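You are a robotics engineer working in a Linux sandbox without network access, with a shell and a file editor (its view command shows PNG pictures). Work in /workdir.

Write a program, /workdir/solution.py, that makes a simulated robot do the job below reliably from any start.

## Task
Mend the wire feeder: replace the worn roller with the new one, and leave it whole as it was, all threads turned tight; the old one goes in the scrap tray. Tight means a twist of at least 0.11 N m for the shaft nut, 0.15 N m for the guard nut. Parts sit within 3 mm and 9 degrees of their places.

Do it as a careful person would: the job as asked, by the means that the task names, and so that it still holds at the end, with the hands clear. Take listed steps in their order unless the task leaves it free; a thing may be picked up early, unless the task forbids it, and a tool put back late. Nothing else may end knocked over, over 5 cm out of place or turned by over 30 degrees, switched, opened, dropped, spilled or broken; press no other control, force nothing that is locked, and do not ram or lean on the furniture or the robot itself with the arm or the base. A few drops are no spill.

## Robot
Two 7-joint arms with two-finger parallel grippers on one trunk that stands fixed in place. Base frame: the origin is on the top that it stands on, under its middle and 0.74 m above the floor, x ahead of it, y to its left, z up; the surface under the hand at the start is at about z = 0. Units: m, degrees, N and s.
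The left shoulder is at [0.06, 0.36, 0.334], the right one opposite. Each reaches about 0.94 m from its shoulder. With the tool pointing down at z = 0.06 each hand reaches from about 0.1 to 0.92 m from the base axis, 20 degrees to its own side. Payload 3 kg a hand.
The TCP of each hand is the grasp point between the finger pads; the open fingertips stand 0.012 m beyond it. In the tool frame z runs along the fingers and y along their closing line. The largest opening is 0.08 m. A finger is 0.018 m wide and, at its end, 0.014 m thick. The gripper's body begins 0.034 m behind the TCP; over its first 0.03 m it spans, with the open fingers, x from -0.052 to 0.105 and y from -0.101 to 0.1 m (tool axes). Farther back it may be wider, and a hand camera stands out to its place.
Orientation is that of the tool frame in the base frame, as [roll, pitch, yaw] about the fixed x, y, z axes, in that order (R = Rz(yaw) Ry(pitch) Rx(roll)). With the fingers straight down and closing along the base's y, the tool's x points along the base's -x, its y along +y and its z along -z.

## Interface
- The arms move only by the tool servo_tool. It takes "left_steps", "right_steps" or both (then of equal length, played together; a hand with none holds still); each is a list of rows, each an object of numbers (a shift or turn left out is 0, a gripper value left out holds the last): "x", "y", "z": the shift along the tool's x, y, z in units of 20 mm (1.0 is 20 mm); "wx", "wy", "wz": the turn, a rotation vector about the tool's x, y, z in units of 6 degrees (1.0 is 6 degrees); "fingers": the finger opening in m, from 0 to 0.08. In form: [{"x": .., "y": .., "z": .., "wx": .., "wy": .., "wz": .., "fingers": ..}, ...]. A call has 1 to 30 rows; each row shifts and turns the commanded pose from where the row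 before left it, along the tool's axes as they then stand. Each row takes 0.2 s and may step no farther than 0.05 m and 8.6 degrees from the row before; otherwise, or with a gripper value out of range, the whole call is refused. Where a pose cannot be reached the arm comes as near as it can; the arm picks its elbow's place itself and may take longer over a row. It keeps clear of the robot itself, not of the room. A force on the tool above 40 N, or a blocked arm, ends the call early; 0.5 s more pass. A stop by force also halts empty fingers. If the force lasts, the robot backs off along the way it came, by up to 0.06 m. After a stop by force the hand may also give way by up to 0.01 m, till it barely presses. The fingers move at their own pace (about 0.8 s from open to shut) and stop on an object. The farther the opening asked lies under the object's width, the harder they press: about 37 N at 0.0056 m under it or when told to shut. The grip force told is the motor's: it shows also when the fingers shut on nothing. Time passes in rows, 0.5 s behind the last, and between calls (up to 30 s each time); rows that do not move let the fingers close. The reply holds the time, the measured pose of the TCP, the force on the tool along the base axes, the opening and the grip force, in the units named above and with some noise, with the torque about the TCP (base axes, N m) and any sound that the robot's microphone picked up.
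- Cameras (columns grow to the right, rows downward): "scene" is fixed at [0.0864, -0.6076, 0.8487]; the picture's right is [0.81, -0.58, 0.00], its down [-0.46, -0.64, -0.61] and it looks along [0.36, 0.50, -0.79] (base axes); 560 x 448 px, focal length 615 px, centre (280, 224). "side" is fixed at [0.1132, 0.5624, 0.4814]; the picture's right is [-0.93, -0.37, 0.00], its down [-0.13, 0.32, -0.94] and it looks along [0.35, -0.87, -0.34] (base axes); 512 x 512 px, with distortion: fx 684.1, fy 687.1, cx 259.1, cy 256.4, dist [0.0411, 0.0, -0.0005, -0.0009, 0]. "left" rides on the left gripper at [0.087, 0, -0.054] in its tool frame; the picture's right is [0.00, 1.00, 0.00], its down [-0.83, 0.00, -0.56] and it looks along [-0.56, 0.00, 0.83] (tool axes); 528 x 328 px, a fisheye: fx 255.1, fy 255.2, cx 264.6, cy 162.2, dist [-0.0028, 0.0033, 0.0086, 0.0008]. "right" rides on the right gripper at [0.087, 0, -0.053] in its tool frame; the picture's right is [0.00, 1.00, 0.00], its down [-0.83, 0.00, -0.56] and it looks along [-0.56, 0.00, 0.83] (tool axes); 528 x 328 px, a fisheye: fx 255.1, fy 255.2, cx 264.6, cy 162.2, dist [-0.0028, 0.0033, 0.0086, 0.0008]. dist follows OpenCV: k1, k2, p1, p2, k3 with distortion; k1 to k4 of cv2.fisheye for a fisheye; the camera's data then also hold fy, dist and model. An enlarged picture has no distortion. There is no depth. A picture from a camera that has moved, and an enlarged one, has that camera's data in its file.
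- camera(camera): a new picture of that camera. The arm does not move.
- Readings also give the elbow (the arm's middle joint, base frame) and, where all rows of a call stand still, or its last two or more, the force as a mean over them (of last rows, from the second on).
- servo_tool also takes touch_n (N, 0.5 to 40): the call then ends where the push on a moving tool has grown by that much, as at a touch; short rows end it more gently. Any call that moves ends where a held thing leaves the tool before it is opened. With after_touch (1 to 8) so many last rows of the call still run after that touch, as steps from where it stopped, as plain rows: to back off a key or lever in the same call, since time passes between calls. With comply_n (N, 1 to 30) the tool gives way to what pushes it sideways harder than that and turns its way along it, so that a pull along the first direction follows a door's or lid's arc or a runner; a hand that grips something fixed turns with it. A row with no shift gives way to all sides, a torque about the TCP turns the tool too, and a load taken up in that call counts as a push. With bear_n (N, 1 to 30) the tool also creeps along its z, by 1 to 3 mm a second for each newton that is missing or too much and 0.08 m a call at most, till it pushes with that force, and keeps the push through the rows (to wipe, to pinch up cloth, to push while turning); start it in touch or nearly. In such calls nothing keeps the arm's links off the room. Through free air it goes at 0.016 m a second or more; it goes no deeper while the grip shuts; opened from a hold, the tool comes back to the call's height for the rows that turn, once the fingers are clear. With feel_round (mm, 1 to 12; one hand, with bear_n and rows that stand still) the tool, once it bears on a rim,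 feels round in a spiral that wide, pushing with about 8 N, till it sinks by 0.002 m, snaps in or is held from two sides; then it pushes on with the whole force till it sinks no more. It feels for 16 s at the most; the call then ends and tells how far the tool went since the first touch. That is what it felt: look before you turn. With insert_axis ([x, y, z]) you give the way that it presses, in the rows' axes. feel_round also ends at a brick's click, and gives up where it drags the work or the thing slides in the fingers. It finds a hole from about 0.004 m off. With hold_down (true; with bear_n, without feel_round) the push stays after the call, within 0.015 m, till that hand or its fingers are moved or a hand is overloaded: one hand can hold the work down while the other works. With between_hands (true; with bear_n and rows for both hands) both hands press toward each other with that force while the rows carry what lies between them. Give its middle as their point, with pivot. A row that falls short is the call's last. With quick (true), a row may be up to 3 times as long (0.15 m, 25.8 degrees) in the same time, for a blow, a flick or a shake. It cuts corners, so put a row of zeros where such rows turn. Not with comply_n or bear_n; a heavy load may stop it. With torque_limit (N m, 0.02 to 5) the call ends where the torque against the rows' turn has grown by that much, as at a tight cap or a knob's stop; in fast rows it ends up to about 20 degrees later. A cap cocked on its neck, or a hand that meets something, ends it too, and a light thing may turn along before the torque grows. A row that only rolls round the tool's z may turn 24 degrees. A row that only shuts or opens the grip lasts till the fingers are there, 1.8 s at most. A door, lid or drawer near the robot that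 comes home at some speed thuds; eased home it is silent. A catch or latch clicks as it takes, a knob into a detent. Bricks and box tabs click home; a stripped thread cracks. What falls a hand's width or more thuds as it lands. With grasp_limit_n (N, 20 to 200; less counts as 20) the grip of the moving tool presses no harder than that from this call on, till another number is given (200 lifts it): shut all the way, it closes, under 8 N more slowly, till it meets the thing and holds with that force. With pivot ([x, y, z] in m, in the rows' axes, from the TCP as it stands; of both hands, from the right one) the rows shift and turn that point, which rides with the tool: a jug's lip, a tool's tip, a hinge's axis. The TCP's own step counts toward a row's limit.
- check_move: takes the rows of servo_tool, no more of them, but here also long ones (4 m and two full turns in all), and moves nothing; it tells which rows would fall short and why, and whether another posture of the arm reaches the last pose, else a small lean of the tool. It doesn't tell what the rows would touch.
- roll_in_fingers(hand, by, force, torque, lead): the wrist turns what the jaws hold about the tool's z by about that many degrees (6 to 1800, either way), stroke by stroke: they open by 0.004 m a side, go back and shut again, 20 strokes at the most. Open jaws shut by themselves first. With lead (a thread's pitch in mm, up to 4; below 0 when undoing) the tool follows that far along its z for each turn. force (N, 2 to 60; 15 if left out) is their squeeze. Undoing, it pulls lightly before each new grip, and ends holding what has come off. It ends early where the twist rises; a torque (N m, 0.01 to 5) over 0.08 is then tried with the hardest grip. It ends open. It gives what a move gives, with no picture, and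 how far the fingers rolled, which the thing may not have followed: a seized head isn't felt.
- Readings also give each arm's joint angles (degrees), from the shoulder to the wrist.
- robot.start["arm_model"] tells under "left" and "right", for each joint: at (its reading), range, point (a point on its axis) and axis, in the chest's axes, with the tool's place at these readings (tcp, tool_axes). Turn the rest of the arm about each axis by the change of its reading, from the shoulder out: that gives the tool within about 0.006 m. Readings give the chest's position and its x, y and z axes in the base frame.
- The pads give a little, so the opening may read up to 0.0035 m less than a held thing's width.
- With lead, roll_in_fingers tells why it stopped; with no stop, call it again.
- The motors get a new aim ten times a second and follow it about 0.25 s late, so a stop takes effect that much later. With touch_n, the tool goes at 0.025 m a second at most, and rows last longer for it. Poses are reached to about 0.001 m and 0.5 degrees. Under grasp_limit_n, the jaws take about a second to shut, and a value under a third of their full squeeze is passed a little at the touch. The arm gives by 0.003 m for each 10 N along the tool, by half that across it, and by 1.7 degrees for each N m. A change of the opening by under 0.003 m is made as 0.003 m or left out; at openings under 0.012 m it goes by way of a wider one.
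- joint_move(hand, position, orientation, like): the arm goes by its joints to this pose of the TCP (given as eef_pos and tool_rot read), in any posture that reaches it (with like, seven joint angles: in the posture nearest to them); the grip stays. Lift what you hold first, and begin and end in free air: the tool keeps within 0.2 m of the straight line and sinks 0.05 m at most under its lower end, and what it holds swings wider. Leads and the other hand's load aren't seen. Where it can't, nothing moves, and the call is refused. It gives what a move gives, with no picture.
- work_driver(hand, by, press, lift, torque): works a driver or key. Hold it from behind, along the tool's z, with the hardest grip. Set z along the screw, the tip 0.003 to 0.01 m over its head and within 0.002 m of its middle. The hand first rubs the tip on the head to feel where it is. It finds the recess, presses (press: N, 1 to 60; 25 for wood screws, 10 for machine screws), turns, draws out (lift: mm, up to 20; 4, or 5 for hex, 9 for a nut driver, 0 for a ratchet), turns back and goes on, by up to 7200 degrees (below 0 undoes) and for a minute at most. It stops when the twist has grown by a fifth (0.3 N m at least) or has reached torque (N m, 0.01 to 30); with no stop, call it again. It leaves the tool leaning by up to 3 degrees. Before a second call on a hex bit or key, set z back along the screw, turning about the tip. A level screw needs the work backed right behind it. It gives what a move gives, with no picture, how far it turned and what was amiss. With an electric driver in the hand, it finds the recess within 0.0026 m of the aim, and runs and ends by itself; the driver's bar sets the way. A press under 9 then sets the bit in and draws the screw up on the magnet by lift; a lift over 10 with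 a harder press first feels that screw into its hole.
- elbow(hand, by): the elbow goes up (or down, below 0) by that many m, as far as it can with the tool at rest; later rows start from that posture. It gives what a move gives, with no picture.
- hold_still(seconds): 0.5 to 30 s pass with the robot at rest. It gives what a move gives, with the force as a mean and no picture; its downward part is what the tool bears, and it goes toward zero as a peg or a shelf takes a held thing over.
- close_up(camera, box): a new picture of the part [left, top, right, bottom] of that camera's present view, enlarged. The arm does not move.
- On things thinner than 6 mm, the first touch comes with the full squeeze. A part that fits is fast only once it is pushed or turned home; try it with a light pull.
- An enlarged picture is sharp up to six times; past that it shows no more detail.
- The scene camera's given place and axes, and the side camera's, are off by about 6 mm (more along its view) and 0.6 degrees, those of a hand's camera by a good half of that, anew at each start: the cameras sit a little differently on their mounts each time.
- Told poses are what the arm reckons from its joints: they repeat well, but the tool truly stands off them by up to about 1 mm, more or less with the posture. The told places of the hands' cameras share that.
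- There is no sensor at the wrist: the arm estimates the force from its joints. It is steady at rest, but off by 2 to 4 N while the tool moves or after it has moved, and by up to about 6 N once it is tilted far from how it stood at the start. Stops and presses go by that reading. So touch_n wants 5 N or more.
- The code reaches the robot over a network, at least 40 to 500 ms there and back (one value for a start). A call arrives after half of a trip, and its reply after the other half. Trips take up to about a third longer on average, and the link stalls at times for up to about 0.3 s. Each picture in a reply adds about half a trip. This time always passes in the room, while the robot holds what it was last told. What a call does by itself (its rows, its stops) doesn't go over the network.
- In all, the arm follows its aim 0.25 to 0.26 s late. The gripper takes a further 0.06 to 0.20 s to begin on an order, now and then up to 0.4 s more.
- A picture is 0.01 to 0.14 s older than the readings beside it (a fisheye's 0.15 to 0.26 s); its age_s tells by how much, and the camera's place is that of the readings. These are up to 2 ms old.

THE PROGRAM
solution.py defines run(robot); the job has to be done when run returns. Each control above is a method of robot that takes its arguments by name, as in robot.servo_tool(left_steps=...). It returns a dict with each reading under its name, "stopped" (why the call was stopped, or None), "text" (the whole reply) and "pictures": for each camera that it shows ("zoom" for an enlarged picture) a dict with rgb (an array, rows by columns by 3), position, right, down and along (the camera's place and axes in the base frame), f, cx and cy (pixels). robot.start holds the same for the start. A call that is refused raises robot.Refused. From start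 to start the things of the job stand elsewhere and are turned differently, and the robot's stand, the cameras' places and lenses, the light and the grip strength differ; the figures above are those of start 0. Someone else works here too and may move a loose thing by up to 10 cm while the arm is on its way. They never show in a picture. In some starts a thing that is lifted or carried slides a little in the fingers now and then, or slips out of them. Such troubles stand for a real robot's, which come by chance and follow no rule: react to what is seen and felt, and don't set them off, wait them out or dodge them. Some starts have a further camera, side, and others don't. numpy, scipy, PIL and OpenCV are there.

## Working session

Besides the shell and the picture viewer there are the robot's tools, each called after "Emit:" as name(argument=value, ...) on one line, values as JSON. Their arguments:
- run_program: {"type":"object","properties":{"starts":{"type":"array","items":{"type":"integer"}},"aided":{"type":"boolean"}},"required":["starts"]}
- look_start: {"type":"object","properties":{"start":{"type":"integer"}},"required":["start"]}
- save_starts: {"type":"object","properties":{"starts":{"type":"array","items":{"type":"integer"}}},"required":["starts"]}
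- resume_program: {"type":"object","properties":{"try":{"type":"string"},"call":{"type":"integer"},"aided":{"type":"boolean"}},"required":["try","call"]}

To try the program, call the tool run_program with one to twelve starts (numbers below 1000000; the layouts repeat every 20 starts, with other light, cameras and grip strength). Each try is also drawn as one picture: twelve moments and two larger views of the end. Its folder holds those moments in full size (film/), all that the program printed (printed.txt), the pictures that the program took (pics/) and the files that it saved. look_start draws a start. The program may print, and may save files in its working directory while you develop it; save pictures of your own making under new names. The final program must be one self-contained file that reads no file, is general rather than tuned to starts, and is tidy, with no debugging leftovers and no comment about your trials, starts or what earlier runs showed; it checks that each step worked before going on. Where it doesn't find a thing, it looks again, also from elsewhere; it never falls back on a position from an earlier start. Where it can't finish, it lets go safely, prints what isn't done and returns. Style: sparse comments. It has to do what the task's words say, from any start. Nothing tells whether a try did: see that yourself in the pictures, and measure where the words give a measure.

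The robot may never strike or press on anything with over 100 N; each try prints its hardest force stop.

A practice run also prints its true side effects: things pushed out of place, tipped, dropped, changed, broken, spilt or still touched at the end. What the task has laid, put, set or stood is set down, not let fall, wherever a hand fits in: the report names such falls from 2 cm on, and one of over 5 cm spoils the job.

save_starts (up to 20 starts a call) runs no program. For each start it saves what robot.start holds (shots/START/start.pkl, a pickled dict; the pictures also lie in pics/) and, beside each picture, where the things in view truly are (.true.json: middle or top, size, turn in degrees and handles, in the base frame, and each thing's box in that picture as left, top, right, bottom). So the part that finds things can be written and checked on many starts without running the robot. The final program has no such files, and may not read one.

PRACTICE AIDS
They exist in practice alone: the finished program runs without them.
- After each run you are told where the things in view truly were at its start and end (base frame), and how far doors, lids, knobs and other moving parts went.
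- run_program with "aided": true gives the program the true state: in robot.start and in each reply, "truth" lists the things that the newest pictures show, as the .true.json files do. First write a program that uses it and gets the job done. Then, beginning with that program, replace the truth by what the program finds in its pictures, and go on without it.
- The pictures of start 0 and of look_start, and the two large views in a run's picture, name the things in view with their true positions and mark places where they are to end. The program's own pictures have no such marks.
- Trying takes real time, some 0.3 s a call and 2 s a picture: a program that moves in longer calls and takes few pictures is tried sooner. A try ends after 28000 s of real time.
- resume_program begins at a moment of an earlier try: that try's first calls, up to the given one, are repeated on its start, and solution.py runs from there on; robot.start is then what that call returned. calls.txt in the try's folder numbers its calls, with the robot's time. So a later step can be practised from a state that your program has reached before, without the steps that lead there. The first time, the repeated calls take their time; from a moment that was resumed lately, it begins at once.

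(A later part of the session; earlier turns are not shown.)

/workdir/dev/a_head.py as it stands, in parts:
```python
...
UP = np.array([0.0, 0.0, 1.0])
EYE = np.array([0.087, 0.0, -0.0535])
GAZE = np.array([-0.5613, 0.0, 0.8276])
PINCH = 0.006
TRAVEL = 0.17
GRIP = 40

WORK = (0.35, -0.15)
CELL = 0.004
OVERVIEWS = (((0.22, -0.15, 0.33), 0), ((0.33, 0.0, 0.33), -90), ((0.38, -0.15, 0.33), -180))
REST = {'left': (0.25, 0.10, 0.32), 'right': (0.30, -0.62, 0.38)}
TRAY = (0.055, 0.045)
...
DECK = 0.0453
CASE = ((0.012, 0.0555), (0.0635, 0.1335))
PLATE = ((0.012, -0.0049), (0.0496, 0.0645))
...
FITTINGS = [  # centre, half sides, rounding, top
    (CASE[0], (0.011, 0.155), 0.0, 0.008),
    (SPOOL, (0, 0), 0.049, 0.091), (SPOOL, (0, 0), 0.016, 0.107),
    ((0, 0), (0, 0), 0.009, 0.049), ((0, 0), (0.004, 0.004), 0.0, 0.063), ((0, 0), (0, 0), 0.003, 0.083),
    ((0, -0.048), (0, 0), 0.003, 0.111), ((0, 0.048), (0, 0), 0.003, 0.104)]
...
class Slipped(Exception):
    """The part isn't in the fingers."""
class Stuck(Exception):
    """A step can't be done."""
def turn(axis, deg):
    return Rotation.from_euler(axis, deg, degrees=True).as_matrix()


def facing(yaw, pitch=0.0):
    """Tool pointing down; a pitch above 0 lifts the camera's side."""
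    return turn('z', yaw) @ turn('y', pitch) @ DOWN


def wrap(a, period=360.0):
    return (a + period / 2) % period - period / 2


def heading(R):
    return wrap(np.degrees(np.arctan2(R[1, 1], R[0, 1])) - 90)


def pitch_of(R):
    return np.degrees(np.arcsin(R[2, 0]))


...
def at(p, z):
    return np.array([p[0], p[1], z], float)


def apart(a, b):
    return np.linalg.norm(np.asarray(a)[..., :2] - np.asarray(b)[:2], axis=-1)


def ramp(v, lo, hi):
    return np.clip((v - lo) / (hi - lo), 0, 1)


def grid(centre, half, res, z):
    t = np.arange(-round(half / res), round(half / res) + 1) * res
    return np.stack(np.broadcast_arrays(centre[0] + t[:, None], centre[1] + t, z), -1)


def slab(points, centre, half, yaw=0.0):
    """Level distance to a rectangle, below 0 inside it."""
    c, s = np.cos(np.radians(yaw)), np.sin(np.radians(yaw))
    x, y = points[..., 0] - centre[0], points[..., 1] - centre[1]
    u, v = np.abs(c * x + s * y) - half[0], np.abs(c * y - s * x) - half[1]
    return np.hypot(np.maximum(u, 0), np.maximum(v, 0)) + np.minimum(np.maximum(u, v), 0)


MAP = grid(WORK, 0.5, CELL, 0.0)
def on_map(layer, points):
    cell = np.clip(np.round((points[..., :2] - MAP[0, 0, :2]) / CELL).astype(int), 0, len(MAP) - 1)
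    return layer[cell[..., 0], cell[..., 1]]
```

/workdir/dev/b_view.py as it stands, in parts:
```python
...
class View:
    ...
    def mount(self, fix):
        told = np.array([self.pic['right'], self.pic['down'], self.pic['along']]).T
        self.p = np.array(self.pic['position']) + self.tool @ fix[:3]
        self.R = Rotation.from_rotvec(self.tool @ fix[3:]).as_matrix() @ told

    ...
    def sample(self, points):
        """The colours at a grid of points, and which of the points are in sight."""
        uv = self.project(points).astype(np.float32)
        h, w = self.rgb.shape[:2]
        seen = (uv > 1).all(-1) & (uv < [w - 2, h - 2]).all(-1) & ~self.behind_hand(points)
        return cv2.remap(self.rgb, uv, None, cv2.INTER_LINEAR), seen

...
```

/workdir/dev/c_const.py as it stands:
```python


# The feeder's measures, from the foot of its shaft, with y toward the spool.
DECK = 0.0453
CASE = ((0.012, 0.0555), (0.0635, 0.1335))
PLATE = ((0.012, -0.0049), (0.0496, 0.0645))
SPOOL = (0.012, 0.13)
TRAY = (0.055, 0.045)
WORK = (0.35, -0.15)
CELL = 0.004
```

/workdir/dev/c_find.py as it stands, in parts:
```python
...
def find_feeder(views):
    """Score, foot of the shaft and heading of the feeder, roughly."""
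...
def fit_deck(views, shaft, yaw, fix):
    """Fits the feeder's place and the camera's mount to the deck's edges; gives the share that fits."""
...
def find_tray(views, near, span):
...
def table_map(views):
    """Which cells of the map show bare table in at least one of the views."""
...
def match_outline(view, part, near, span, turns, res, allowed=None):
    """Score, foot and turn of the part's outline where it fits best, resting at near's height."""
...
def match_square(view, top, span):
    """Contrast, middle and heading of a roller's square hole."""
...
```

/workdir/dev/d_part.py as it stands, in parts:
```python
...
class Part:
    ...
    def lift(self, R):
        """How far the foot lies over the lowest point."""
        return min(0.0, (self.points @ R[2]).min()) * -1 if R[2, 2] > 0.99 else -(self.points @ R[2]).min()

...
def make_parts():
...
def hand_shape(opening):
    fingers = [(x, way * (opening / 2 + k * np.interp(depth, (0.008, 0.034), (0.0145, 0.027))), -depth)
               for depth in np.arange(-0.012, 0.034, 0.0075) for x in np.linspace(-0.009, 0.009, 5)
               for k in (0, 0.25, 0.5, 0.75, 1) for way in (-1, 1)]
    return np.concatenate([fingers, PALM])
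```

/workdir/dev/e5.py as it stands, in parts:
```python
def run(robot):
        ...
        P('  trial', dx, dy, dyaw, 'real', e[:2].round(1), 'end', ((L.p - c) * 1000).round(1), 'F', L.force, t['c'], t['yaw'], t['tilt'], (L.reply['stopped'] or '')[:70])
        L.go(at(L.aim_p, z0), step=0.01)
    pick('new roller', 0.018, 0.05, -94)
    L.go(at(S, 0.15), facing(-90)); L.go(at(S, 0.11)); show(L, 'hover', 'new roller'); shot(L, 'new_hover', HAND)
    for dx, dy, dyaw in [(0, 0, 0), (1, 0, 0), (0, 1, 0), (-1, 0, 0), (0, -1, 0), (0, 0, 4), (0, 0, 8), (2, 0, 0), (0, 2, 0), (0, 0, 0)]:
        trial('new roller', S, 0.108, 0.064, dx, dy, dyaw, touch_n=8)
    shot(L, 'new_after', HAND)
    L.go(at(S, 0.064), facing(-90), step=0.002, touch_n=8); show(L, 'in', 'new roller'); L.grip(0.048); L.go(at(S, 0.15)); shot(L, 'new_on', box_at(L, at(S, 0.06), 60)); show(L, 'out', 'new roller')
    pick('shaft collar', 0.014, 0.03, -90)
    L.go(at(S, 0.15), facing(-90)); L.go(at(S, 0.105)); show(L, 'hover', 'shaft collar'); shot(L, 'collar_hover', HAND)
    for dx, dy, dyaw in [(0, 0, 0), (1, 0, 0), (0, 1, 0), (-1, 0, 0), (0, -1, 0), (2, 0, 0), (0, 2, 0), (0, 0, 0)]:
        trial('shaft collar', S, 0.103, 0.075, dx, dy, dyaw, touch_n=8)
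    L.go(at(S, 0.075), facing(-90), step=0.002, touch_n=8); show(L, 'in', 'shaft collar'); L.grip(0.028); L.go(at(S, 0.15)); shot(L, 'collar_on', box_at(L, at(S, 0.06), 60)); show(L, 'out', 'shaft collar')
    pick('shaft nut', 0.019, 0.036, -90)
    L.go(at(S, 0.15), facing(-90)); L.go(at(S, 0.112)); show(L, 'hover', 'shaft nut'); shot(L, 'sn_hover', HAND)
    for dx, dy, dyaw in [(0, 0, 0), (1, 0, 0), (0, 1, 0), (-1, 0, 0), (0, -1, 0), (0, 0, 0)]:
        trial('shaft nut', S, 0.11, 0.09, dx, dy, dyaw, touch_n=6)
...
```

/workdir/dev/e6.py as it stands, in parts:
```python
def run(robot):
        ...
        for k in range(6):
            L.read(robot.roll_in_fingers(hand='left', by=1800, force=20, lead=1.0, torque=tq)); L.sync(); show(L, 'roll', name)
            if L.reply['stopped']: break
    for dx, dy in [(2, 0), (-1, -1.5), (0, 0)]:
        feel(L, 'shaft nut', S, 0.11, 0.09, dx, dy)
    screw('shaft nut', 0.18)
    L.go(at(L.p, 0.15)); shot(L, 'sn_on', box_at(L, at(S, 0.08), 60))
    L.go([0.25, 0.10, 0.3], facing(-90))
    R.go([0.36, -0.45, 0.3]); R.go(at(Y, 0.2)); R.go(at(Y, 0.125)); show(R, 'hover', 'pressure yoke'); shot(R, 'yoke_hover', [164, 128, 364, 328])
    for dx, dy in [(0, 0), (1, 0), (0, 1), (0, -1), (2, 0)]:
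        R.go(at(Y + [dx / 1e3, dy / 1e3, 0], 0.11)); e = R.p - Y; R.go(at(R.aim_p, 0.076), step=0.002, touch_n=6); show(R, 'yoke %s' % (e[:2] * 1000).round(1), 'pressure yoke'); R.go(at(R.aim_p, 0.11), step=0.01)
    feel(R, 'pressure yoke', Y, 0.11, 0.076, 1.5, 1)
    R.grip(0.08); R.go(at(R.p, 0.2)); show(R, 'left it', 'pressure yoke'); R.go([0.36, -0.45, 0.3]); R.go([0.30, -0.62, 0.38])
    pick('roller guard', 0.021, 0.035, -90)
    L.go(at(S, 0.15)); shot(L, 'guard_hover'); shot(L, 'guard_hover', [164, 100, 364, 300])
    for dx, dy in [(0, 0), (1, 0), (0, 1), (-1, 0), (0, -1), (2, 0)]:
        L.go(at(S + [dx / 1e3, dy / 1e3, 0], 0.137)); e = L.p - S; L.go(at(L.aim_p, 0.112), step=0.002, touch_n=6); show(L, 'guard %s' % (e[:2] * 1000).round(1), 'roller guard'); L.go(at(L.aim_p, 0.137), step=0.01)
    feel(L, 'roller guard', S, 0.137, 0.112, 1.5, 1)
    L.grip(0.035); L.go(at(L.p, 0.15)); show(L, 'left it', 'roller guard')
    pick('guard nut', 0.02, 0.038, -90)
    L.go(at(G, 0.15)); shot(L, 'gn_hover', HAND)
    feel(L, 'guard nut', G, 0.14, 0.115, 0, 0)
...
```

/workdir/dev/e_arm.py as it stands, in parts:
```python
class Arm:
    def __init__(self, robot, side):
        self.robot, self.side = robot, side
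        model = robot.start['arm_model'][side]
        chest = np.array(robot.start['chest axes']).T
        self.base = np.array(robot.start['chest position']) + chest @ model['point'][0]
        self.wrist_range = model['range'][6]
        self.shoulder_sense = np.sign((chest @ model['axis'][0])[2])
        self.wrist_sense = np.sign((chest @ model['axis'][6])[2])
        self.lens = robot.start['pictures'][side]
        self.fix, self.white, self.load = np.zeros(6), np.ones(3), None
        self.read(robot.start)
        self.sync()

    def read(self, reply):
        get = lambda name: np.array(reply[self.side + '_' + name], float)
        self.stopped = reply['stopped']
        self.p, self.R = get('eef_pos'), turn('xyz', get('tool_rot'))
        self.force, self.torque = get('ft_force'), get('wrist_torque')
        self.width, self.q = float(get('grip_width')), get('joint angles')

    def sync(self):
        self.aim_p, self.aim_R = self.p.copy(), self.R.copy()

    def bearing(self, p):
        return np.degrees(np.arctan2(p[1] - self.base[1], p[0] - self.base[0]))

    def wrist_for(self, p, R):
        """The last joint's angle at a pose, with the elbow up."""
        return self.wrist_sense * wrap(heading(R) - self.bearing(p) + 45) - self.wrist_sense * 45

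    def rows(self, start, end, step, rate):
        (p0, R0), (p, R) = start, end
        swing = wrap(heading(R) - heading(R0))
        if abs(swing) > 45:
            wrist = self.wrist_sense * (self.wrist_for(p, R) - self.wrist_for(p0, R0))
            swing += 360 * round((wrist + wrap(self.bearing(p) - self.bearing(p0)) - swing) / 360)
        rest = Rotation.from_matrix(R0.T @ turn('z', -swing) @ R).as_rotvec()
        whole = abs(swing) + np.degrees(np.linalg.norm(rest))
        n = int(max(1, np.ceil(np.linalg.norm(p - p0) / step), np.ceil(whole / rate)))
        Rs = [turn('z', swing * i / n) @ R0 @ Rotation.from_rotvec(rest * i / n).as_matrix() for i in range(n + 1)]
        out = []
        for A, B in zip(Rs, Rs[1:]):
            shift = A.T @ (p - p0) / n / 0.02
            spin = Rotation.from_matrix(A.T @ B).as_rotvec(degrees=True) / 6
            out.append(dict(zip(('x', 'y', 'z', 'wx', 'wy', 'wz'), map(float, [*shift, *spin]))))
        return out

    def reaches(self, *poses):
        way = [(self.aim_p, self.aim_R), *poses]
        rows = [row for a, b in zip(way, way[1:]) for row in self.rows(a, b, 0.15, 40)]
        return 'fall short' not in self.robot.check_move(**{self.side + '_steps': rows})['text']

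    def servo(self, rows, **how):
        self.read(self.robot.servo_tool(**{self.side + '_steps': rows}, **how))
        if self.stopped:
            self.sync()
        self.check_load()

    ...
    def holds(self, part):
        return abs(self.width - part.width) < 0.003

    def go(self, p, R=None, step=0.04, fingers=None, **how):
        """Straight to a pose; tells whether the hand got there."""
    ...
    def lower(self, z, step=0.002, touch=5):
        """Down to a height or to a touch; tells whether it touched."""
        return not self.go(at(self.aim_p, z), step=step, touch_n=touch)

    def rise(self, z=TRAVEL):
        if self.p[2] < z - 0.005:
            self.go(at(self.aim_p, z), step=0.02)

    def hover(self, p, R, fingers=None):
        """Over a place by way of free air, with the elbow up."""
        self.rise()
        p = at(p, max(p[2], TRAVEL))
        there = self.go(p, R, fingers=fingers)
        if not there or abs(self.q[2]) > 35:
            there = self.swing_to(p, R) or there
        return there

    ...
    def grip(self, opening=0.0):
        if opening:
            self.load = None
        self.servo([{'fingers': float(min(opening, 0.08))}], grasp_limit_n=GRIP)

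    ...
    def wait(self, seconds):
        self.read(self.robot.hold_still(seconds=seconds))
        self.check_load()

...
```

```bash
cd /workdir && python3 - <<'E'
s=open('dev/e_arm.py').read()
s=s.replace("self.wrist_range = model['range'][6]","self.wrist_middle = np.mean(model['range'][6])")
s=s.replace("return self.wrist_sense * wrap(heading(R) - self.bearing(p) + 45) - self.wrist_sense * 45",
"return self.wrist_middle + wrap(self.wrist_sense * (heading(R) - self.bearing(p)) - self.wrist_middle)")
s=s.replace('''    def rows(self''','''    def easy_yaw(self, p):
        return self.bearing(p) + self.wrist_sense * self.wrist_middle

    def rows(self''')
open('dev/e_arm.py','w').write(s)
s=open('dev/d_part.py').read()
s=s.replace("        return min(0.0, (self.points @ R[2]).min()) * -1 if R[2, 2] > 0.99 else -(self.points @ R[2]).min()","        return 0.0 if R[2, 2] > 0.999 else -(self.points @ R[2]).min()")
open('dev/d_part.py','w').write(s)
E
cat > dev/f_room.py <<'E'


class Room:
    """What is known to stand where, as upright prisms and a map of the rest."""

    def __init__(self, arms, parts):
        self.parts = parts
        self.robot_body = [(arm.base, (0, 0), 0, 0.1, 0.4) for arm in arms] + [((0, 0), (0, 0), 0, 0.06, 1.0)]
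        self.shaft = self.yaw = self.tray = self.tray_yaw = self.table = self.unknown = None

    def on_feeder(self, p):
        return self.shaft + turn('z', self.yaw) @ np.r_[p, 0][:3]

    def off_feeder(self, points):
        return slab(points, self.on_feeder(CASE[0]), CASE[1], self.yaw)

    def off_tray(self, points):
        return slab(points, self.tray, TRAY, self.tray_yaw)

    def chart(self, bare):
        """Whatever hides the table is taken to rise steeply from its outline."""
        known = (self.off_feeder(MAP) < 0.03) | (self.off_tray(MAP) < 0.025)
        other = cv2.morphologyEx((~bare & ~known).astype(np.uint8), cv2.MORPH_OPEN, np.ones((15, 15), np.uint8)) > 0
        self.table = distance_transform_edt(~other) * CELL
        beyond_edge = MAP[..., 1] < np.percentile(MAP[bare][:, 1], 0.5)
        self.unknown = np.minimum(2.0 * CELL * distance_transform_edt(other & ~beyond_edge), 0.28)

    def prisms(self, skip):
        out = [(self.on_feeder(c), half, self.yaw, r, top) for c, half, r, top in FITTINGS] + self.robot_body
        for k in range(4):
            yaw, (a, b) = self.tray_yaw + 90 * k, TRAY[::-1] if k % 2 else TRAY
            out.append((self.tray + turn('z', yaw) @ [a - 0.0015, 0, 0], (0.0015, b), yaw, 0.0, 0.031))
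        for part in self.parts:
            if part is skip or part.state not in ('seated', 'loose'):
                continue
            top = (part.p + part.points @ part.R.T)[:, 2].max()
            if part.plan:
                out.append((part.p, part.plan, heading(part.R), 0.0, top))
            else:
                out.append((part.middle(), (0, 0), 0, part.radius, top))
        return out

    def gap(self, points, prisms):
        """How near the points come to anything; a level floor may be neared more closely."""
        z = points[:, 2]
        gaps = [5 * z, np.maximum(self.off_feeder(points), 5 * (z - DECK))]
        height = on_map(self.unknown, points)
        gaps.append(np.where(height > 0, (z - height) / 2, 1))
        gaps += [np.maximum(slab(points, c, half, yaw) - r, z - top) for c, half, yaw, r, top in prisms]
        return min(g.min() for g in gaps)

    def floor(self, p):
        return DECK if self.off_feeder(p) < 0 else 0.004 if self.off_tray(p) < 0 else 0.0

    def free_spots(self, arm, part):
        """Places on the bare table to set a part down, with its heading there, the best first."""
        points = MAP[::2, ::2].reshape(-1, 3)
        free = np.minimum(on_map(self.table, points), self.off_feeder(points))
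        for c, half, yaw, r, _ in self.prisms(part):
            free = np.minimum(free, slab(points, c, half, yaw) - r)
        layer = cv2.resize(free.reshape(MAP[::2, ::2].shape[:2]), MAP.shape[:2], interpolation=cv2.INTER_NEAREST)
        over = lambda v: np.maximum(v, 0)
        cost = 0.1 * apart(points, self.shaft) + over(apart(points, arm.base) - 0.62) + over(0.38 - apart(points, arm.base))
        cost += over(points[:, 0] - self.shaft[0]) + sum(over(r + 0.19 - apart(points, c)) for c, _, _, r, _ in self.robot_body)
        found = []
        for yaw in (self.yaw, self.yaw + 90) if part.plan else (self.yaw,):
            if part.plan:
                ends = [turn('z', yaw) @ [0, k * (part.plan[1] - part.plan[0]), 0] for k in (-1, 0, 1)]
                space = np.min([on_map(layer, points + e) for e in ends], axis=0) - part.plan[0] + 0.012
            else:
                space = free - part.radius
            total = np.where(space > 0.018, cost + 3 * over(0.042 - space), np.inf)
            for _ in range(8):
                k = total.argmin()
                if np.isfinite(total[k]):
                    found.append((total[k], points[k], yaw))
                total[apart(points, points[k]) < 0.025] = np.inf
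        return [spot[1:] for spot in sorted(found, key=lambda spot: spot[0])]
E
cat > dev/g_job.py <<'E'


class Job:
    def __init__(self, robot):
        self.left, self.right = Arm(robot, 'left'), Arm(robot, 'right')
        self.parts = make_parts()
        self.guard_nut, self.guard, self.yoke, self.shaft_nut, self.collar, self.worn, self.new = self.parts
        self.new.state = 'lost'
        self.room = Room((self.left, self.right), self.parts)
        self.yoke_pose = None

    # Looking

    def overviews(self, arm, shift=(0, 0, 0)):
        views = []
        for p, yaw in OVERVIEWS:
            arm.rise(0.3)
            arm.hover(np.add(p, shift), facing(yaw), fingers=0.08)
            views.append(arm.look())
        return views

    def balance(self, arm, views):
        samples = [view.sample(grid((0.25, -0.1), 0.2, 0.005, 0)) for view in views]
        table = np.median(np.concatenate([rgb[seen] for rgb, seen in samples]), axis=0)
        arm.white = arm.white * table
        for view in views:
            view.rgb /= table

    def survey(self):
        arm, room = self.left, self.room
        for shift in ((0, 0, 0), (0.03, -0.06, 0.05), (0.03, 0.06, 0.05)):
            views = self.overviews(arm, shift)
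            self.balance(arm, views)
            score, room.shaft, room.yaw = find_feeder(views)
            if score < 0.25 or not (self.measure_feeder() or self.measure_feeder()):
                continue
            for view in views:
                view.mount(arm.fix)
            score, room.tray, room.tray_yaw = find_tray(views, WORK, 0.35)
            if score > 0.5:
                break
        else:
            raise Stuck('the feeder and the tray were not both found')
        for part in self.parts[:-1]:
            self.seated(part)
        room.chart(table_map(views))
        self.search(arm, self.new, views)

    def measure_feeder(self):
        arm, room = self.left, self.room
        deck, views = room.on_feeder((*PLATE[0], DECK)), []
        for yaw in (-180, -90, 0):
            R = facing(room.yaw + yaw, 10)
            arm.hover(deck - R @ (EYE + 0.225 * GAZE), R)
            views.append(arm.look(deck, 0.09))
        fit, shaft, yaw, fix = fit_deck(views, room.shaft, room.yaw, arm.fix)
        if fit > 0.4:
            room.shaft, room.yaw, arm.fix = shaft, yaw, fix
        return fit > 0.62

    def seated(self, part):
        part.state, part.p, part.R = 'seated', self.room.on_feeder(part.seat), turn('z', self.room.yaw)

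    def inspect(self, arm, part, near, span):
        """Looks for an upright part within span of a place; notes where it is if it's there."""
        near = at(near, self.room.floor(near))
        view = arm.look(near + UP * part.height / 2, span + part.reach + 0.006)
        yaw = heading(part.R)
        turns = [turn('z', yaw + a) for a in range(-90, 90, 6)] if part.plan else [np.eye(3)]
        score, p, R = match_outline(view, part, near, span, turns, 0.0006)
        if score < 0.55:
            return False
        turns = [turn('z', a) @ R for a in range(-4, 5)] if part.plan else [R]
        score, p, R = match_outline(view, part, p, 0.002, turns, 0.0002)
        if part is self.new:
            score, top, yaw = match_square(view, p + UP * part.height, 0.005)
            p, R = at(top, p[2]), turn('z', yaw)
        if score < 0.6:
            return False
        part.state, part.p, part.R = 'loose', p, R
        return True

    def candidates(self, part, views):
        room = self.room
        others = [o for o in self.parts if o is not part and o.state == 'loose']
        turns = [turn('z', a) for a in range(0, 180, 30)] if part.plan else [np.eye(3)]
        found = []

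        def allowed(points):
            ok = (on_map(room.table, points) > 0) & (room.off_feeder(points) > 0.006)
            for p in [o.p for o in others] + [f[1] for f in found]:
                ok &= apart(points, p) > 0.016
            return ok

        for view in views * 2:
            found.append(match_outline(view, part, at(WORK, 0), 0.42, turns, 0.0015, allowed)[:2])
        return [p for score, p in sorted(found, key=lambda f: -f[0]) if score > 0.25]

    def search(self, arm, part, views=None):
        for shift in ((0, 0, 0), (0.04, -0.08, 0.0), (-0.02, 0.08, 0.0)):
            for p in self.candidates(part, views or self.overviews(arm, shift)):
                if self.overlook(arm, p) and self.inspect(arm, part, p, 0.02):
                    return
            views = None
        raise Stuck(f'the {part.name} was not found')

    def overlook(self, arm, p):
        """Brings the camera over a place, on the side that faces away from the feeder."""
        room = self.room
        options = []
        for yaw in range(-180, 180, 30):
            R = facing(yaw)
            for pitch in (0, 25):
                R = facing(yaw, pitch)
                tcp = at(p - turn('z', yaw) @ [0.0 if pitch == 0 else 0.0, 0, 0], TRAVEL)
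                eye = tcp + R @ EYE
                sight = p + UP * 0.01 + np.linspace(0.08, 0.7, 14)[:, None] * (eye - p)
                blocked = room.gap(sight, room.prisms(None)[:len(FITTINGS)]) < 0.012
                options.append((abs(wrap(yaw - room.yaw + 90)) / 90 + pitch / 10 + 5 * blocked, tcp, R))
        for _, tcp, R in sorted(options, key=lambda o: o[0]):
            if arm.reaches((tcp, R)) and arm.hover(tcp, R, fingers=None if arm.load else 0.08):
                return True
        return False

    # Taking and setting down

    def choose(self, arm, options, skip, limit=25):
        """The best (cost, place, turn, opening) that is clear of the room and in reach."""
        prisms, ranked = self.room.prisms(skip), []
        shapes = {opening: hand_shape(opening) for opening in {o[3] for o in options}}
        for cost, p, R, opening in options:
            strain = abs(arm.wrist_for(p, R) - arm.wrist_middle)
            wrist = apart(p - 0.2 * R[:, 2], arm.base)
            if strain > 158 or not 0.2 < wrist < 0.82:
                continue
            gap = self.room.gap(p + shapes[opening] @ R.T, prisms)
            if gap > 0.001:
                cost += max(0.0, 0.008 - gap) * 500 + ramp(strain, 120, 160) + 3 * ramp(wrist, 0.77, 0.8) + 3 * ramp(wrist, 0.32, 0.27)
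                ranked.append((cost, p, R, opening))
        for _, p, R, opening in sorted(ranked, key=lambda o: o[0])[:limit]:
            if arm.reaches((at(arm.aim_p, max(arm.aim_p[2], TRAVEL)), arm.aim_R), (at(p, TRAVEL), R), (p, R)):
                return p, R, opening
        return None

    def fits_seat(self, part, R_in_tool):
        """Whether a part held like this goes on with the hand's usual turn over the feeder."""
        R = facing(-90) @ R_in_tool
        period = 90 if part is self.new else 180 if part.plan else 1
        return R[2, 2] > 0.995 and abs(wrap(heading(R), period)) < 3

    def grasps(self, part):
        yaw = heading(part.R)
        options = []
        for a in (-90, 90) if part.plan else range(-180, 180, 15):
            for pitch in (0, 12, -12, 24, -24, 36, 48):
                R = facing(yaw + a, pitch)
                p = part.middle() - PINCH * R[:, 2]
                low = p[2] + 0.012 * R[2, 2] - 0.009 * abs(R[2, 0])
                p[2] += max(0.0, self.room.floor(p) + 0.0017 - low)
                cost = abs(pitch) / 12 + abs(wrap(yaw + a - self.room.yaw + 90)) / 180 + 6 * (not self.fits_seat(part, R.T @ part.R))
                options += [(cost, p, R, part.width + 0.014), (cost + 1, p, R, part.width + 0.007)]
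        return options

    def close_on(self, arm, part):
        arm.grip()
        if not arm.holds(part):
            return False
        p = part.p + arm.R[:, 1] * ((arm.p - part.middle()) @ arm.R[:, 1])
        part.offset, part.twist = arm.R.T @ (p - arm.p), arm.R.T @ part.R
        part.state, arm.load = 'held', part
        return True

    def pick(self, arm, part):
        """Takes a loose part, following it if it's moved meanwhile."""
        for _ in range(8):
            if part.state == 'lost':
                self.search(arm, part)
            plan = self.choose(arm, self.grasps(part), part)
            if plan is None:
                raise Stuck(f'the {part.name} is out of reach')
            p, R, opening = plan
            was = part.p
            arm.hover(p, R, fingers=opening)
            for z in (TRAVEL, p[2] + 0.032):
                arm.go(at(p, z), R, step=0.02)
                if not self.inspect(arm, part, part.p, 0.012):
                    arm.rise()
                    arm.wait(3.0)
                    part.state = 'lost'
                    break
                if apart(part.p, was) > 0.0025:
                    break
            else:
                p = p + part.p - was
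                arm.go(at(p, p[2] + 0.026), R)
                if arm.lower(p[2], step=0.005, touch=8) and arm.p[2] < p[2] + 0.002:
                    arm.go(arm.p + UP * 0.001, touch_n=20)
                if arm.p[2] < p[2] + 0.003 and self.close_on(arm, part):
                    arm.rise()
                    return
                arm.grip(opening)
        raise Stuck(f'the {part.name} could not be picked up')

    def set_down(self, arm, part, plan):
        p, R, opening = plan
        if not arm.hover(p, R) or not arm.go(p + UP * 0.012, R, step=0.02):
            return False
        for _ in range(3):
            if not arm.lower(p[2] - 0.006, step=0.001) or arm.p[2] < p[2] + 0.002:
                break
        part.p, part.R = arm.p + arm.R @ part.offset, arm.R @ part.twist
        part.state, part.p[2] = 'loose', self.room.floor(part.p)
        arm.grip(opening)
        arm.rise()
        return True

    def resting(self, part, spot, R):
        """The TCP's place when the held part rests on a spot."""
        turned = R @ part.twist
        return at(spot, self.room.floor(spot) + part.lift(turned)) - R @ part.offset

    def park(self, arm, part):
        pitch = -pitch_of(part.twist.T @ np.eye(3)) * -1
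        for spot, yaw in self.room.free_spots(arm, part):
            options = []
            for a in (-90, 90) if part.plan else range(-180, 180, 15):
                R = facing(yaw + a, pitch)
                options.append((abs(wrap(yaw + a - self.room.yaw + 90)) / 180, self.resting(part, spot, R), R, part.width + 0.012))
            plan = self.choose(arm, options, part, 4)
            if plan and self.set_down(arm, part, plan):
                return
        raise Stuck(f'there is no room to set the {part.name} down')

    def find_tray_again(self, arm):
        room = self.room
        for yaw in (0, 70, -70):
            R = facing(arm.easy_yaw(room.tray) + 45 + yaw)
            way = room.tray - at(arm.base, 0)
            p = room.tray + turn('z', heading(R)) @ [0.05, 0, 0.26] if yaw else at(room.tray, 0.26)
            p -= way / np.linalg.norm(way) * max(0.0, apart(p, arm.base) - 0.76)
            arm.hover(p, R)
            score, tray, tray_yaw = find_tray([arm.look()], room.tray, 0.13)
            if score > 0.6:
                room.tray, room.tray_yaw = tray, tray_yaw
                return
        raise Stuck('the tray was not found')

    def scrap(self, arm, part):
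        room = self.room
        self.find_tray_again(arm)
        level = pitch_of(part.twist.T)
        options = []
        for shift in ((0, 0), (0.018, 0), (-0.018, 0), (0.018, 0.012), (-0.018, 0.012), (0.018, -0.012), (-0.018, -0.012)):
            spot = room.tray + turn('z', room.tray_yaw) @ [*shift, 0]
            for yaw in range(0, 360, 15):
                for tilt in (0, 12, -12, 22, -22, 32):
                    R = facing(room.tray_yaw + yaw, level + tilt)
                    options.append((abs(tilt) / 12 + 50 * np.hypot(*shift), self.resting(part, spot, R), R, part.width + 0.008))
        plan = self.choose(arm, options, part)
        if not plan or not self.set_down(arm, part, plan):
            raise Stuck('the tray is out of reach')
        part.state = 'scrapped'

    # Work on the feeder

    def seat_pose(self, part, yaw=None):
        if yaw is None:
            yaw = self.room.yaw + (0 if part is self.yoke else -90)
        return self.room.on_feeder(part.seat) + UP * (part.waist + PINCH), facing(yaw)

    def reach_for(self, arm, part, yaw=None, up=0.0):
        p, R = self.seat_pose(part, yaw)
        p = p + UP * up
        if not arm.hover(p, R, fingers=min(part.width + 0.012, 0.08)):
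            raise Stuck(f'the {part.name} is out of reach')
        arm.go(at(p, part.seat[2] + part.height + 0.024), R, step=0.02)
        for _ in range(3):
            if not arm.lower(p[2], step=0.005, touch=8):
                return True
        return False

    def lift_off(self, arm, part):
        for _ in range(3):
            if self.reach_for(arm, part) and self.close_on(arm, part):
                self.draw_up(arm, part)
                return
            arm.grip(part.width + 0.014)
        raise Stuck(f'the {part.name} could not be taken off')

    def draw_up(self, arm, part):
        clear = part.tip + 0.006 - (arm.R @ part.offset)[2]
        if not arm.go(at(arm.aim_p, clear), step=0.005):
            raise Stuck(f'the {part.name} does not come free')
        arm.rise()

    def unscrew(self, arm, nut):
        middle = arm.easy_yaw(nut.p)
        if not self.reach_for(arm, nut, middle - STROKE / 2, 0.001):
            raise Stuck(f'the {nut.name} could not be gripped')
        p = arm.aim_p.copy()
        for stroke in range(16):
            arm.grip()
            if not arm.holds(nut):
                raise Stuck(f'the {nut.name} could not be gripped')
            z = arm.p[2]
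            arm.aim_p = arm.aim_p + UP * PULL
            arm.roll(-STROKE, [{'z': -PULL / 0.02}])
            if arm.holds(nut) and arm.p[2] > z + 0.7 * PULL and arm.force[2] > -4:
                nut.p = nut.p + UP * (THREAD + arm.p[2] - z)
                self.close_on(arm, nut)
                self.draw_up(arm, nut)
                return
            p[2] = min(p[2] + STROKE / 360 * LEAD, self.seat_pose(nut)[0][2] + THREAD)
            arm.grip(nut.width + 0.01)
            arm.go(p, touch_n=20)
            arm.roll(STROKE)
        raise Stuck(f'the {nut.name} does not come off')

    def slide_on(self, arm, part, rest):
        """Lowers the held part over its pin until its foot is at the height rest."""
        room = self.room
        R = facing(heading(self.seat_pose(part)[1]))
        goal = at(room.on_feeder(part.seat), rest) - R @ part.offset
        start = goal[2] + part.tip - rest + 0.004
        home = lambda: arm.p[2] < goal[2] + 0.0016
        arm.hover(goal, R)
        for shift in ((0, 0), (0.002, 0), (-0.002, 0)):
            arm.go(at(goal + R @ [*shift, 0], start + 0.01), R, step=0.02)
            arm.go(at(goal + R @ [*shift, 0], start), R)
            for _ in range(3):
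                arm.lower(goal[2] - 0.004)
                if not home():
                    arm.servo([{'z': 0.0}] * 5, bear_n=8, feel_round=3)
                    arm.sync()
                if home():
                    return True
            arm.go(at(arm.aim_p, start), step=0.005)
        return False

    def twist_of(self, arm):
        """Drags the shut jaws round the knurl of a nut that is home; gives the peak torque."""
        torques = []
        for _ in range(24):
            arm.roll(5)
            torques.append(arm.torque[2])
        ripple = np.mean(np.array(torques) * np.exp(1j * np.radians(60 * np.arange(24))))
        return np.mean(torques) + 2 * abs(ripple)

    def screw_down(self, arm, nut, tight):
        top = self.seat_pose(nut)[0]
        start = facing(arm.easy_yaw(top) + STROKE / 2)
        p = arm.aim_p.copy()
        arm.load = None
        arm.roll(wrap(heading(arm.R) - heading(start) + STROKE) % 360, [{'z': 0.1}])
        strokes = int(np.ceil(THREAD / LEAD * 360 / STROKE)) + 1
        for count in (strokes, 2, 2, 2):
            for stroke in range(count + 1):
                arm.grip(nut.width + 0.01)
                p[2] = max(p[2] - STROKE / 360 * LEAD, top[2] - 0.0005)
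                arm.roll(-(wrap(heading(start) - heading(arm.aim_R) - 170) + 170))
                arm.go(p, start, touch_n=20)
                arm.grip()
                if not arm.holds(nut):
                    nut.state = 'lost'
                    raise Slipped(nut)
                if stroke < count:
                    arm.roll(STROKE)
            if self.twist_of(arm) > tight:
                break
        else:
            raise Stuck(f'the {nut.name} does not get tight')
        arm.grip(nut.width + 0.012)
        arm.rise()

    def top_of(self, arm, part):
        p, R = self.seat_pose(part)
        z = part.seat[2] + part.height
        arm.hover(p, R, fingers=0.0)
        arm.go(at(p, z + 0.022), R, step=0.02)
        arm.lower(z + 0.006, step=0.001)
        height = arm.p[2] - 0.012
        arm.rise()
        return height

    def remove(self, part):
        arm = self.left
        if part in (self.guard_nut, self.shaft_nut):
            self.unscrew(arm, part)
        else:
            self.lift_off(arm, part)
        if part is self.worn:
            self.scrap(arm, part)
        else:
            self.park(arm, part)

    def fit(self, part, tight=None):
        arm = self.left
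        for _ in range(5):
            self.pick(arm, part)
            if self.fits_seat(part, part.twist) and self.slide_on(arm, part, part.seat[2] + (THREAD if tight else 0)):
                break
            self.park(arm, part)
        else:
            raise Stuck(f'the {part.name} does not go on')
        if tight:
            self.screw_down(arm, part, tight)
            if abs(self.top_of(arm, part) - part.seat[2] - part.height) > 0.002:
                raise Stuck(f'the {part.name} is not home')
        else:
            arm.grip(part.width + 0.01)
            arm.rise()
        self.seated(part)

    def stand_by(self, arm):
        arm.rise(0.2)
        arm.go(at(arm.aim_p * 0.5 + np.array(REST[arm.side]) * 0.5, max(arm.aim_p[2], 0.32)))
        arm.go(REST[arm.side])

    def come_in(self, arm, p):
        arm.go(at(p * 0.5 + arm.aim_p * 0.5, 0.32))
        arm.go(at(p, 0.22))

    def remove_yoke(self):
        self.stand_by(self.left)
        self.come_in(self.right, self.yoke.p)
        self.lift_off(self.right, self.yoke)
        self.stand_by(self.right)

    def fit_yoke(self):
        arm, part = self.right, self.yoke
        self.stand_by(self.left)
        self.come_in(arm, self.room.on_feeder(part.seat))
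        if not self.slide_on(arm, part, part.seat[2]):
            raise Stuck('the yoke does not go on')
        arm.grip(0.08)
        self.seated(part)
        self.stand_by(arm)

    def work(self):
        self.right.rise(0.36)
        self.stand_by(self.right)
        self.survey()
        self.remove(self.guard_nut)
        self.remove(self.guard)
        self.remove_yoke()
        self.remove(self.shaft_nut)
        self.remove(self.collar)
        self.remove(self.worn)
        self.fit(self.new)
        self.fit(self.collar)
        self.fit(self.shaft_nut, 0.11)
        self.fit_yoke()
        self.fit(self.guard)
        self.fit(self.guard_nut, 0.15)
        self.stand_by(self.left)


def run(robot):
    job = Job(robot)
    try:
        job.work()
    except (Stuck, Slipped) as trouble:
        print('Not done:', trouble)
E
python3 - <<'E'
s=open('/workdir/dev/a_head.py').read()
s=s.replace("GRIP = 40\n","GRIP = 40\nSTROKE = 240\nPULL = 0.004\nTHREAD = 0.006\nLEAD = 0.001\n")
open('/workdir/dev/a_head.py','w').write(s)
s=open('/workdir/dev/g_job.py').read()
s=s.replace("pitch = -pitch_of(part.twist.T @ np.eye(3)) * -1","pitch = pitch_of(part.twist.T)")
open('/workdir/dev/g_job.py','w').write(s)
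E
cat > dev/z_dbg.py <<'E'


# ---- development logging
import pickle, traceback, time as _time
_f = open('log.txt', 'w')
LOG, TRUTH, NOW, DEPTH = [], {}, [0.0], [0]
TRUE_NAME = {'guard': 'roller guard', 'yoke': 'pressure yoke', 'collar': 'shaft collar'}
np.set_printoptions(precision=4, suppress=True, linewidth=250)
def P(*a): print('%6.1f' % NOW[0], ' ' * DEPTH[0], *a, file=_f, flush=True)
def mm(v): return (np.asarray(v) * 1000).round(1)
class Spy:
    def __init__(self, robot): self._r = robot; self.start = robot.start; self.Refused = robot.Refused; self.n = 0; self.upd(robot.start)
    def upd(self, r):
        NOW[0] = r.get('time', NOW[0])
        for t in r.get('truth') or []:
            t['c'] = np.array(t.get('centre', t.get('top'))); t['t'] = NOW[0]; TRUTH[t['name']] = t
    def __getattr__(self, name):
        def call(**kw):
            self.n += 1
            r = getattr(self._r, name)(**kw); self.upd(r)
            if name == 'check_move':
                if 'short' in r['text']: P('   no reach:', r['text'][29:110])
            elif r.get('stopped') and ('as much as was asked' not in r['stopped']): P('   #%d' % self.n, name, 'STOP', r['stopped'][:150])
            return r
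        return call
def tr(part):
    t = TRUTH.get(TRUE_NAME.get(part.name, part.name))
    return 'true %s y%s t%s' % (mm(t['c']).astype(int), t['yaw'], t.get('tilt')) if t else 'true ?'
def brief(a):
    if isinstance(a, Part): return a.name
    if isinstance(a, Arm): return a.side[0].upper()
    if isinstance(a, np.ndarray): return 'y%.0f/p%.0f' % (heading(a), pitch_of(a)) if a.ndim == 2 else str(mm(a))
    if isinstance(a, tuple): return '(' + ' '.join(map(brief, a)) + ')'
    if isinstance(a, list): return '[%d]' % len(a)
    if isinstance(a, float): return '%.4f' % a
    return str(a)
def spy(cls, name, enter=False):
    f = getattr(cls, name)
    def g(self, *a, **k):
        if enter: P('>', name, *map(brief, a), '#%d' % SPY.n)
        DEPTH[0] += 1
        try: r = f(self, *a, **k)
        finally: DEPTH[0] -= 1
        arm = next((x for x in (self, *a) if isinstance(x, Arm)), None); part = next((x for x in a if isinstance(x, Part)), None)
        if not enter or r is not None:
            P(name, *([] if enter else map(brief, a)), '->', brief(r), *(['| tcp', mm(arm.p), 'F', arm.force, 'w', arm.width] if arm and name not in ('choose', 'inspect') else []), *(['| est', mm(part.p), '%.0f' % heading(part.R), tr(part)] if part and part.p is not None and name != 'choose' else []))
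        return r
    setattr(cls, name, g)
for n in ('remove', 'fit', 'remove_yoke', 'fit_yoke', 'search', 'pick', 'slide_on', 'unscrew', 'screw_down', 'scrap', 'park'): spy(Job, n, True)
for n in ('measure_feeder', 'inspect', 'choose', 'close_on', 'set_down', 'twist_of', 'top_of', 'draw_up'): spy(Job, n)
spy(Arm, 'lower'); spy(Arm, 'swing_to')
_look = Arm.look
def look(self, *a):
    v = _look(self, *a)
    pic = dict(v.pic); pic['rgb'] = cv2.imencode('.jpg', pic['rgb'], [1, 95])[1]
    LOG.append(dict(t=NOW[0], n=SPY.n, pic=pic, R=self.R.copy(), p=self.p.copy(), w=self.width, fix=self.fix.copy(), white=self.white.copy(), side=self.side, args=a, truth={k: dict(t) for k, t in TRUTH.items()}))
    return v
Arm.look = look
_roll = Arm.roll
def roll(self, by, first=()):
    z = self.p[2]; _roll(self, by, first)
    if abs(by) > 100 and self.width < 0.027: P('roll %d dz %.1f' % (by, (self.p[2] - z) * 1e3), mm(self.p), 'F', self.force, 'Tz', self.torque[2], 'w', self.width, self.q.round().astype(int), *[tr(p) for p in (JOB.guard_nut, JOB.shaft_nut) if apart(JOB.room.on_feeder(p.seat), self.p) < 0.01])
Arm.roll = roll
def run(robot):
    global SPY, JOB
    SPY = Spy(robot); JOB = Job(SPY)
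    try:
        JOB.work(); print('DONE', end='')
    except Slipped as e:
        part = e.args[0]; P('SLIP', part.name, mm(part.p)); print('slip', part.name, end='')
        try:
            if JOB.right.p[1] > -0.55: JOB.stand_by(JOB.right)
            JOB.left.rise(); JOB.left.wait(2.0); JOB.overviews(JOB.left); P(tr(part))
            c = TRUTH[TRUE_NAME.get(part.name, part.name)]['c']
            for yaw in (-180, -90, 0):
                JOB.left.hover(at(c, 0.17), facing(yaw)); JOB.left.look(c, 0.05)
        except Exception: P(traceback.format_exc())
    except Exception as e:
        P(traceback.format_exc()); print('FAIL', repr(e), end='')
    finally:
        P('end', mm(JOB.room.shaft) if JOB.room.shaft is not None else None, JOB.room.yaw); pickle.dump(LOG, open('log.pkl', 'wb'))
E
cat > dev/mk.sh <<'E'
cd /workdir/dev; cat a_head.py b_view.py c_find.py d_part.py e_arm.py f_room.py g_job.py > ../solution.py
for k in "$@"; do cat $k.py >> ../solution.py; done
python3 -m pyflakes ../solution.py 2>/dev/null | grep -v redefin; python3 -m py_compile ../solution.py
E
mv dev/a_arm.py dev/c_const.py dev/e[0-9].py dev/dbg.py dev/old/; bash dev/mk.sh z_dbg; wc -l solution.py
```

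```text
1167 solution.py
```

Emit:
run_program(starts=[4,5], aided=true)

```text
start 4: the program ran to its end; ended at 215 s after 130 calls; force stops 0; side effects: none; picture: runs/025_start4/film.png
truly, at the start (base frame, m): new roller middle [0.468, -0.202, 0.008], turned -10.0 degrees; shaft collar middle [0.368, -0.13, 0.069], turned -90.0 degrees; pressure yoke middle [0.395, -0.13, 0.06], turned -90.0 degrees; roller guard middle [0.368, -0.13, 0.106], turned -90.0 degrees; shaft nut middle [0.368, -0.13, 0.082], turned -90.0 degrees; guard nut middle [0.368, -0.178, 0.109], turned -90.0 degrees; worn roller middle [0.368, -0.13, 0.057], turned -90.0 degrees; scrap top [0.43, -0.354, 0.004], turned -73.0 degrees; feeder leaflet middle [0.639, -0.111, 0.133], turned -91.0 degrees; spool nut middle [0.38, 0.0, 0.098], turned -90.0 degrees; wire spool middle [0.38, 0.0, 0.068], turned -90.0 degrees; scrap tray middle [0.43, -0.354, 0.015], turned -73.0 degrees
truly, at the end (base frame, m): new roller middle [0.468, -0.202, 0.008], turned -10.0 degrees; shaft collar middle [0.368, -0.13, 0.069], turned -90.0 degrees; pressure yoke middle [0.395, -0.13, 0.06], turned -90.0 degrees; roller guard middle [0.226, -0.059, 0.011], turned 0.0 degrees; shaft nut middle [0.368, -0.13, 0.082], turned -90.0 degrees; guard nut middle [0.259, -0.131, 0.01], turned -129.0 degrees; worn roller middle [0.368, -0.13, 0.057], turned -90.0 degrees; scrap top [0.43, -0.354, 0.004], turned -73.0 degrees; spool nut middle [0.38, 0.0, 0.098], turned -90.0 degrees; wire spool middle [0.38, 0.0, 0.068], turned -90.0 degrees; feeder leaflet middle [0.639, -0.111, 0.133], turned -91.0 degrees; scrap tray middle [0.43, -0.354, 0.015], turned -73.0 degrees; stem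 sleeve middle [0.265, 0.26, 0.028], turned 90.0 degrees; centre disc middle [0.475, 0.27, 0.014], turned 90.0 degrees
slip yoke

start 5: the program ran to its end; ended at 209 s after 132 calls; force stops 0; side effects: none; picture: runs/025_start5/film.png
truly, at the start (base frame, m): new roller middle [0.2, -0.186, 0.008], turned -96.0 degrees; shaft collar middle [0.368, -0.13, 0.069], turned -90.0 degrees; pressure yoke middle [0.395, -0.13, 0.06], turned -90.0 degrees; roller guard middle [0.368, -0.13, 0.106], turned -90.0 degrees; shaft nut middle [0.368, -0.13, 0.082], turned -90.0 degrees; guard nut middle [0.368, -0.178, 0.109], turned -90.0 degrees; worn roller middle [0.368, -0.13, 0.057], turned -90.0 degrees; scrap top [0.406, -0.324, 0.004], turned 86.0 degrees; feeder leaflet middle [0.617, -0.069, 0.133], turned -91.0 degrees; spool nut middle [0.38, 0.0, 0.098], turned -90.0 degrees; wire spool middle [0.38, 0.0, 0.068], turned -90.0 degrees; scrap tray middle [0.406, -0.324, 0.015], turned 86.0 degrees; centre disc middle [0.475, 0.27, 0.014], turned 90.0 degrees; petal holder middle [0.475, 0.355, 0.019], turned -90.0 degrees; stem parts board middle [0.375, 0.315, 0.011], turned -90.0 degrees; spoon leaf middle [0.395, 0.332, 0.034], turned -90.0 degrees
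truly, at the end (base frame, m): new roller middle [0.2, -0.186, 0.008], turned -96.0 degrees; shaft collar middle [0.368, -0.13, 0.069], turned -90.0 degrees; pressure yoke middle [0.395, -0.13, 0.06], turned -90.0 degrees; roller guard middle [0.226, -0.059, 0.011], turned 0.0 degrees; shaft nut middle [0.368, -0.13, 0.082], turned -90.0 degrees; guard nut middle [0.259, -0.131, 0.01], turned 117.0 degrees; worn roller middle [0.368, -0.13, 0.057], turned -90.0 degrees; scrap top [0.406, -0.324, 0.004], turned 86.0 degrees; spool nut middle [0.38, 0.0, 0.098], turned -90.0 degrees; wire spool middle [0.38, 0.0, 0.068], turned -90.0 degrees; feeder leaflet middle [0.617, -0.069, 0.133], turned -91.0 degrees; scrap tray middle [0.406, -0.324, 0.015], turned 86.0 degrees; stem sleeve middle [0.265, 0.26, 0.028], turned 90.0 degrees; centre disc middle [0.475, 0.27, 0.014], turned 90.0 degrees
slip yoke
```

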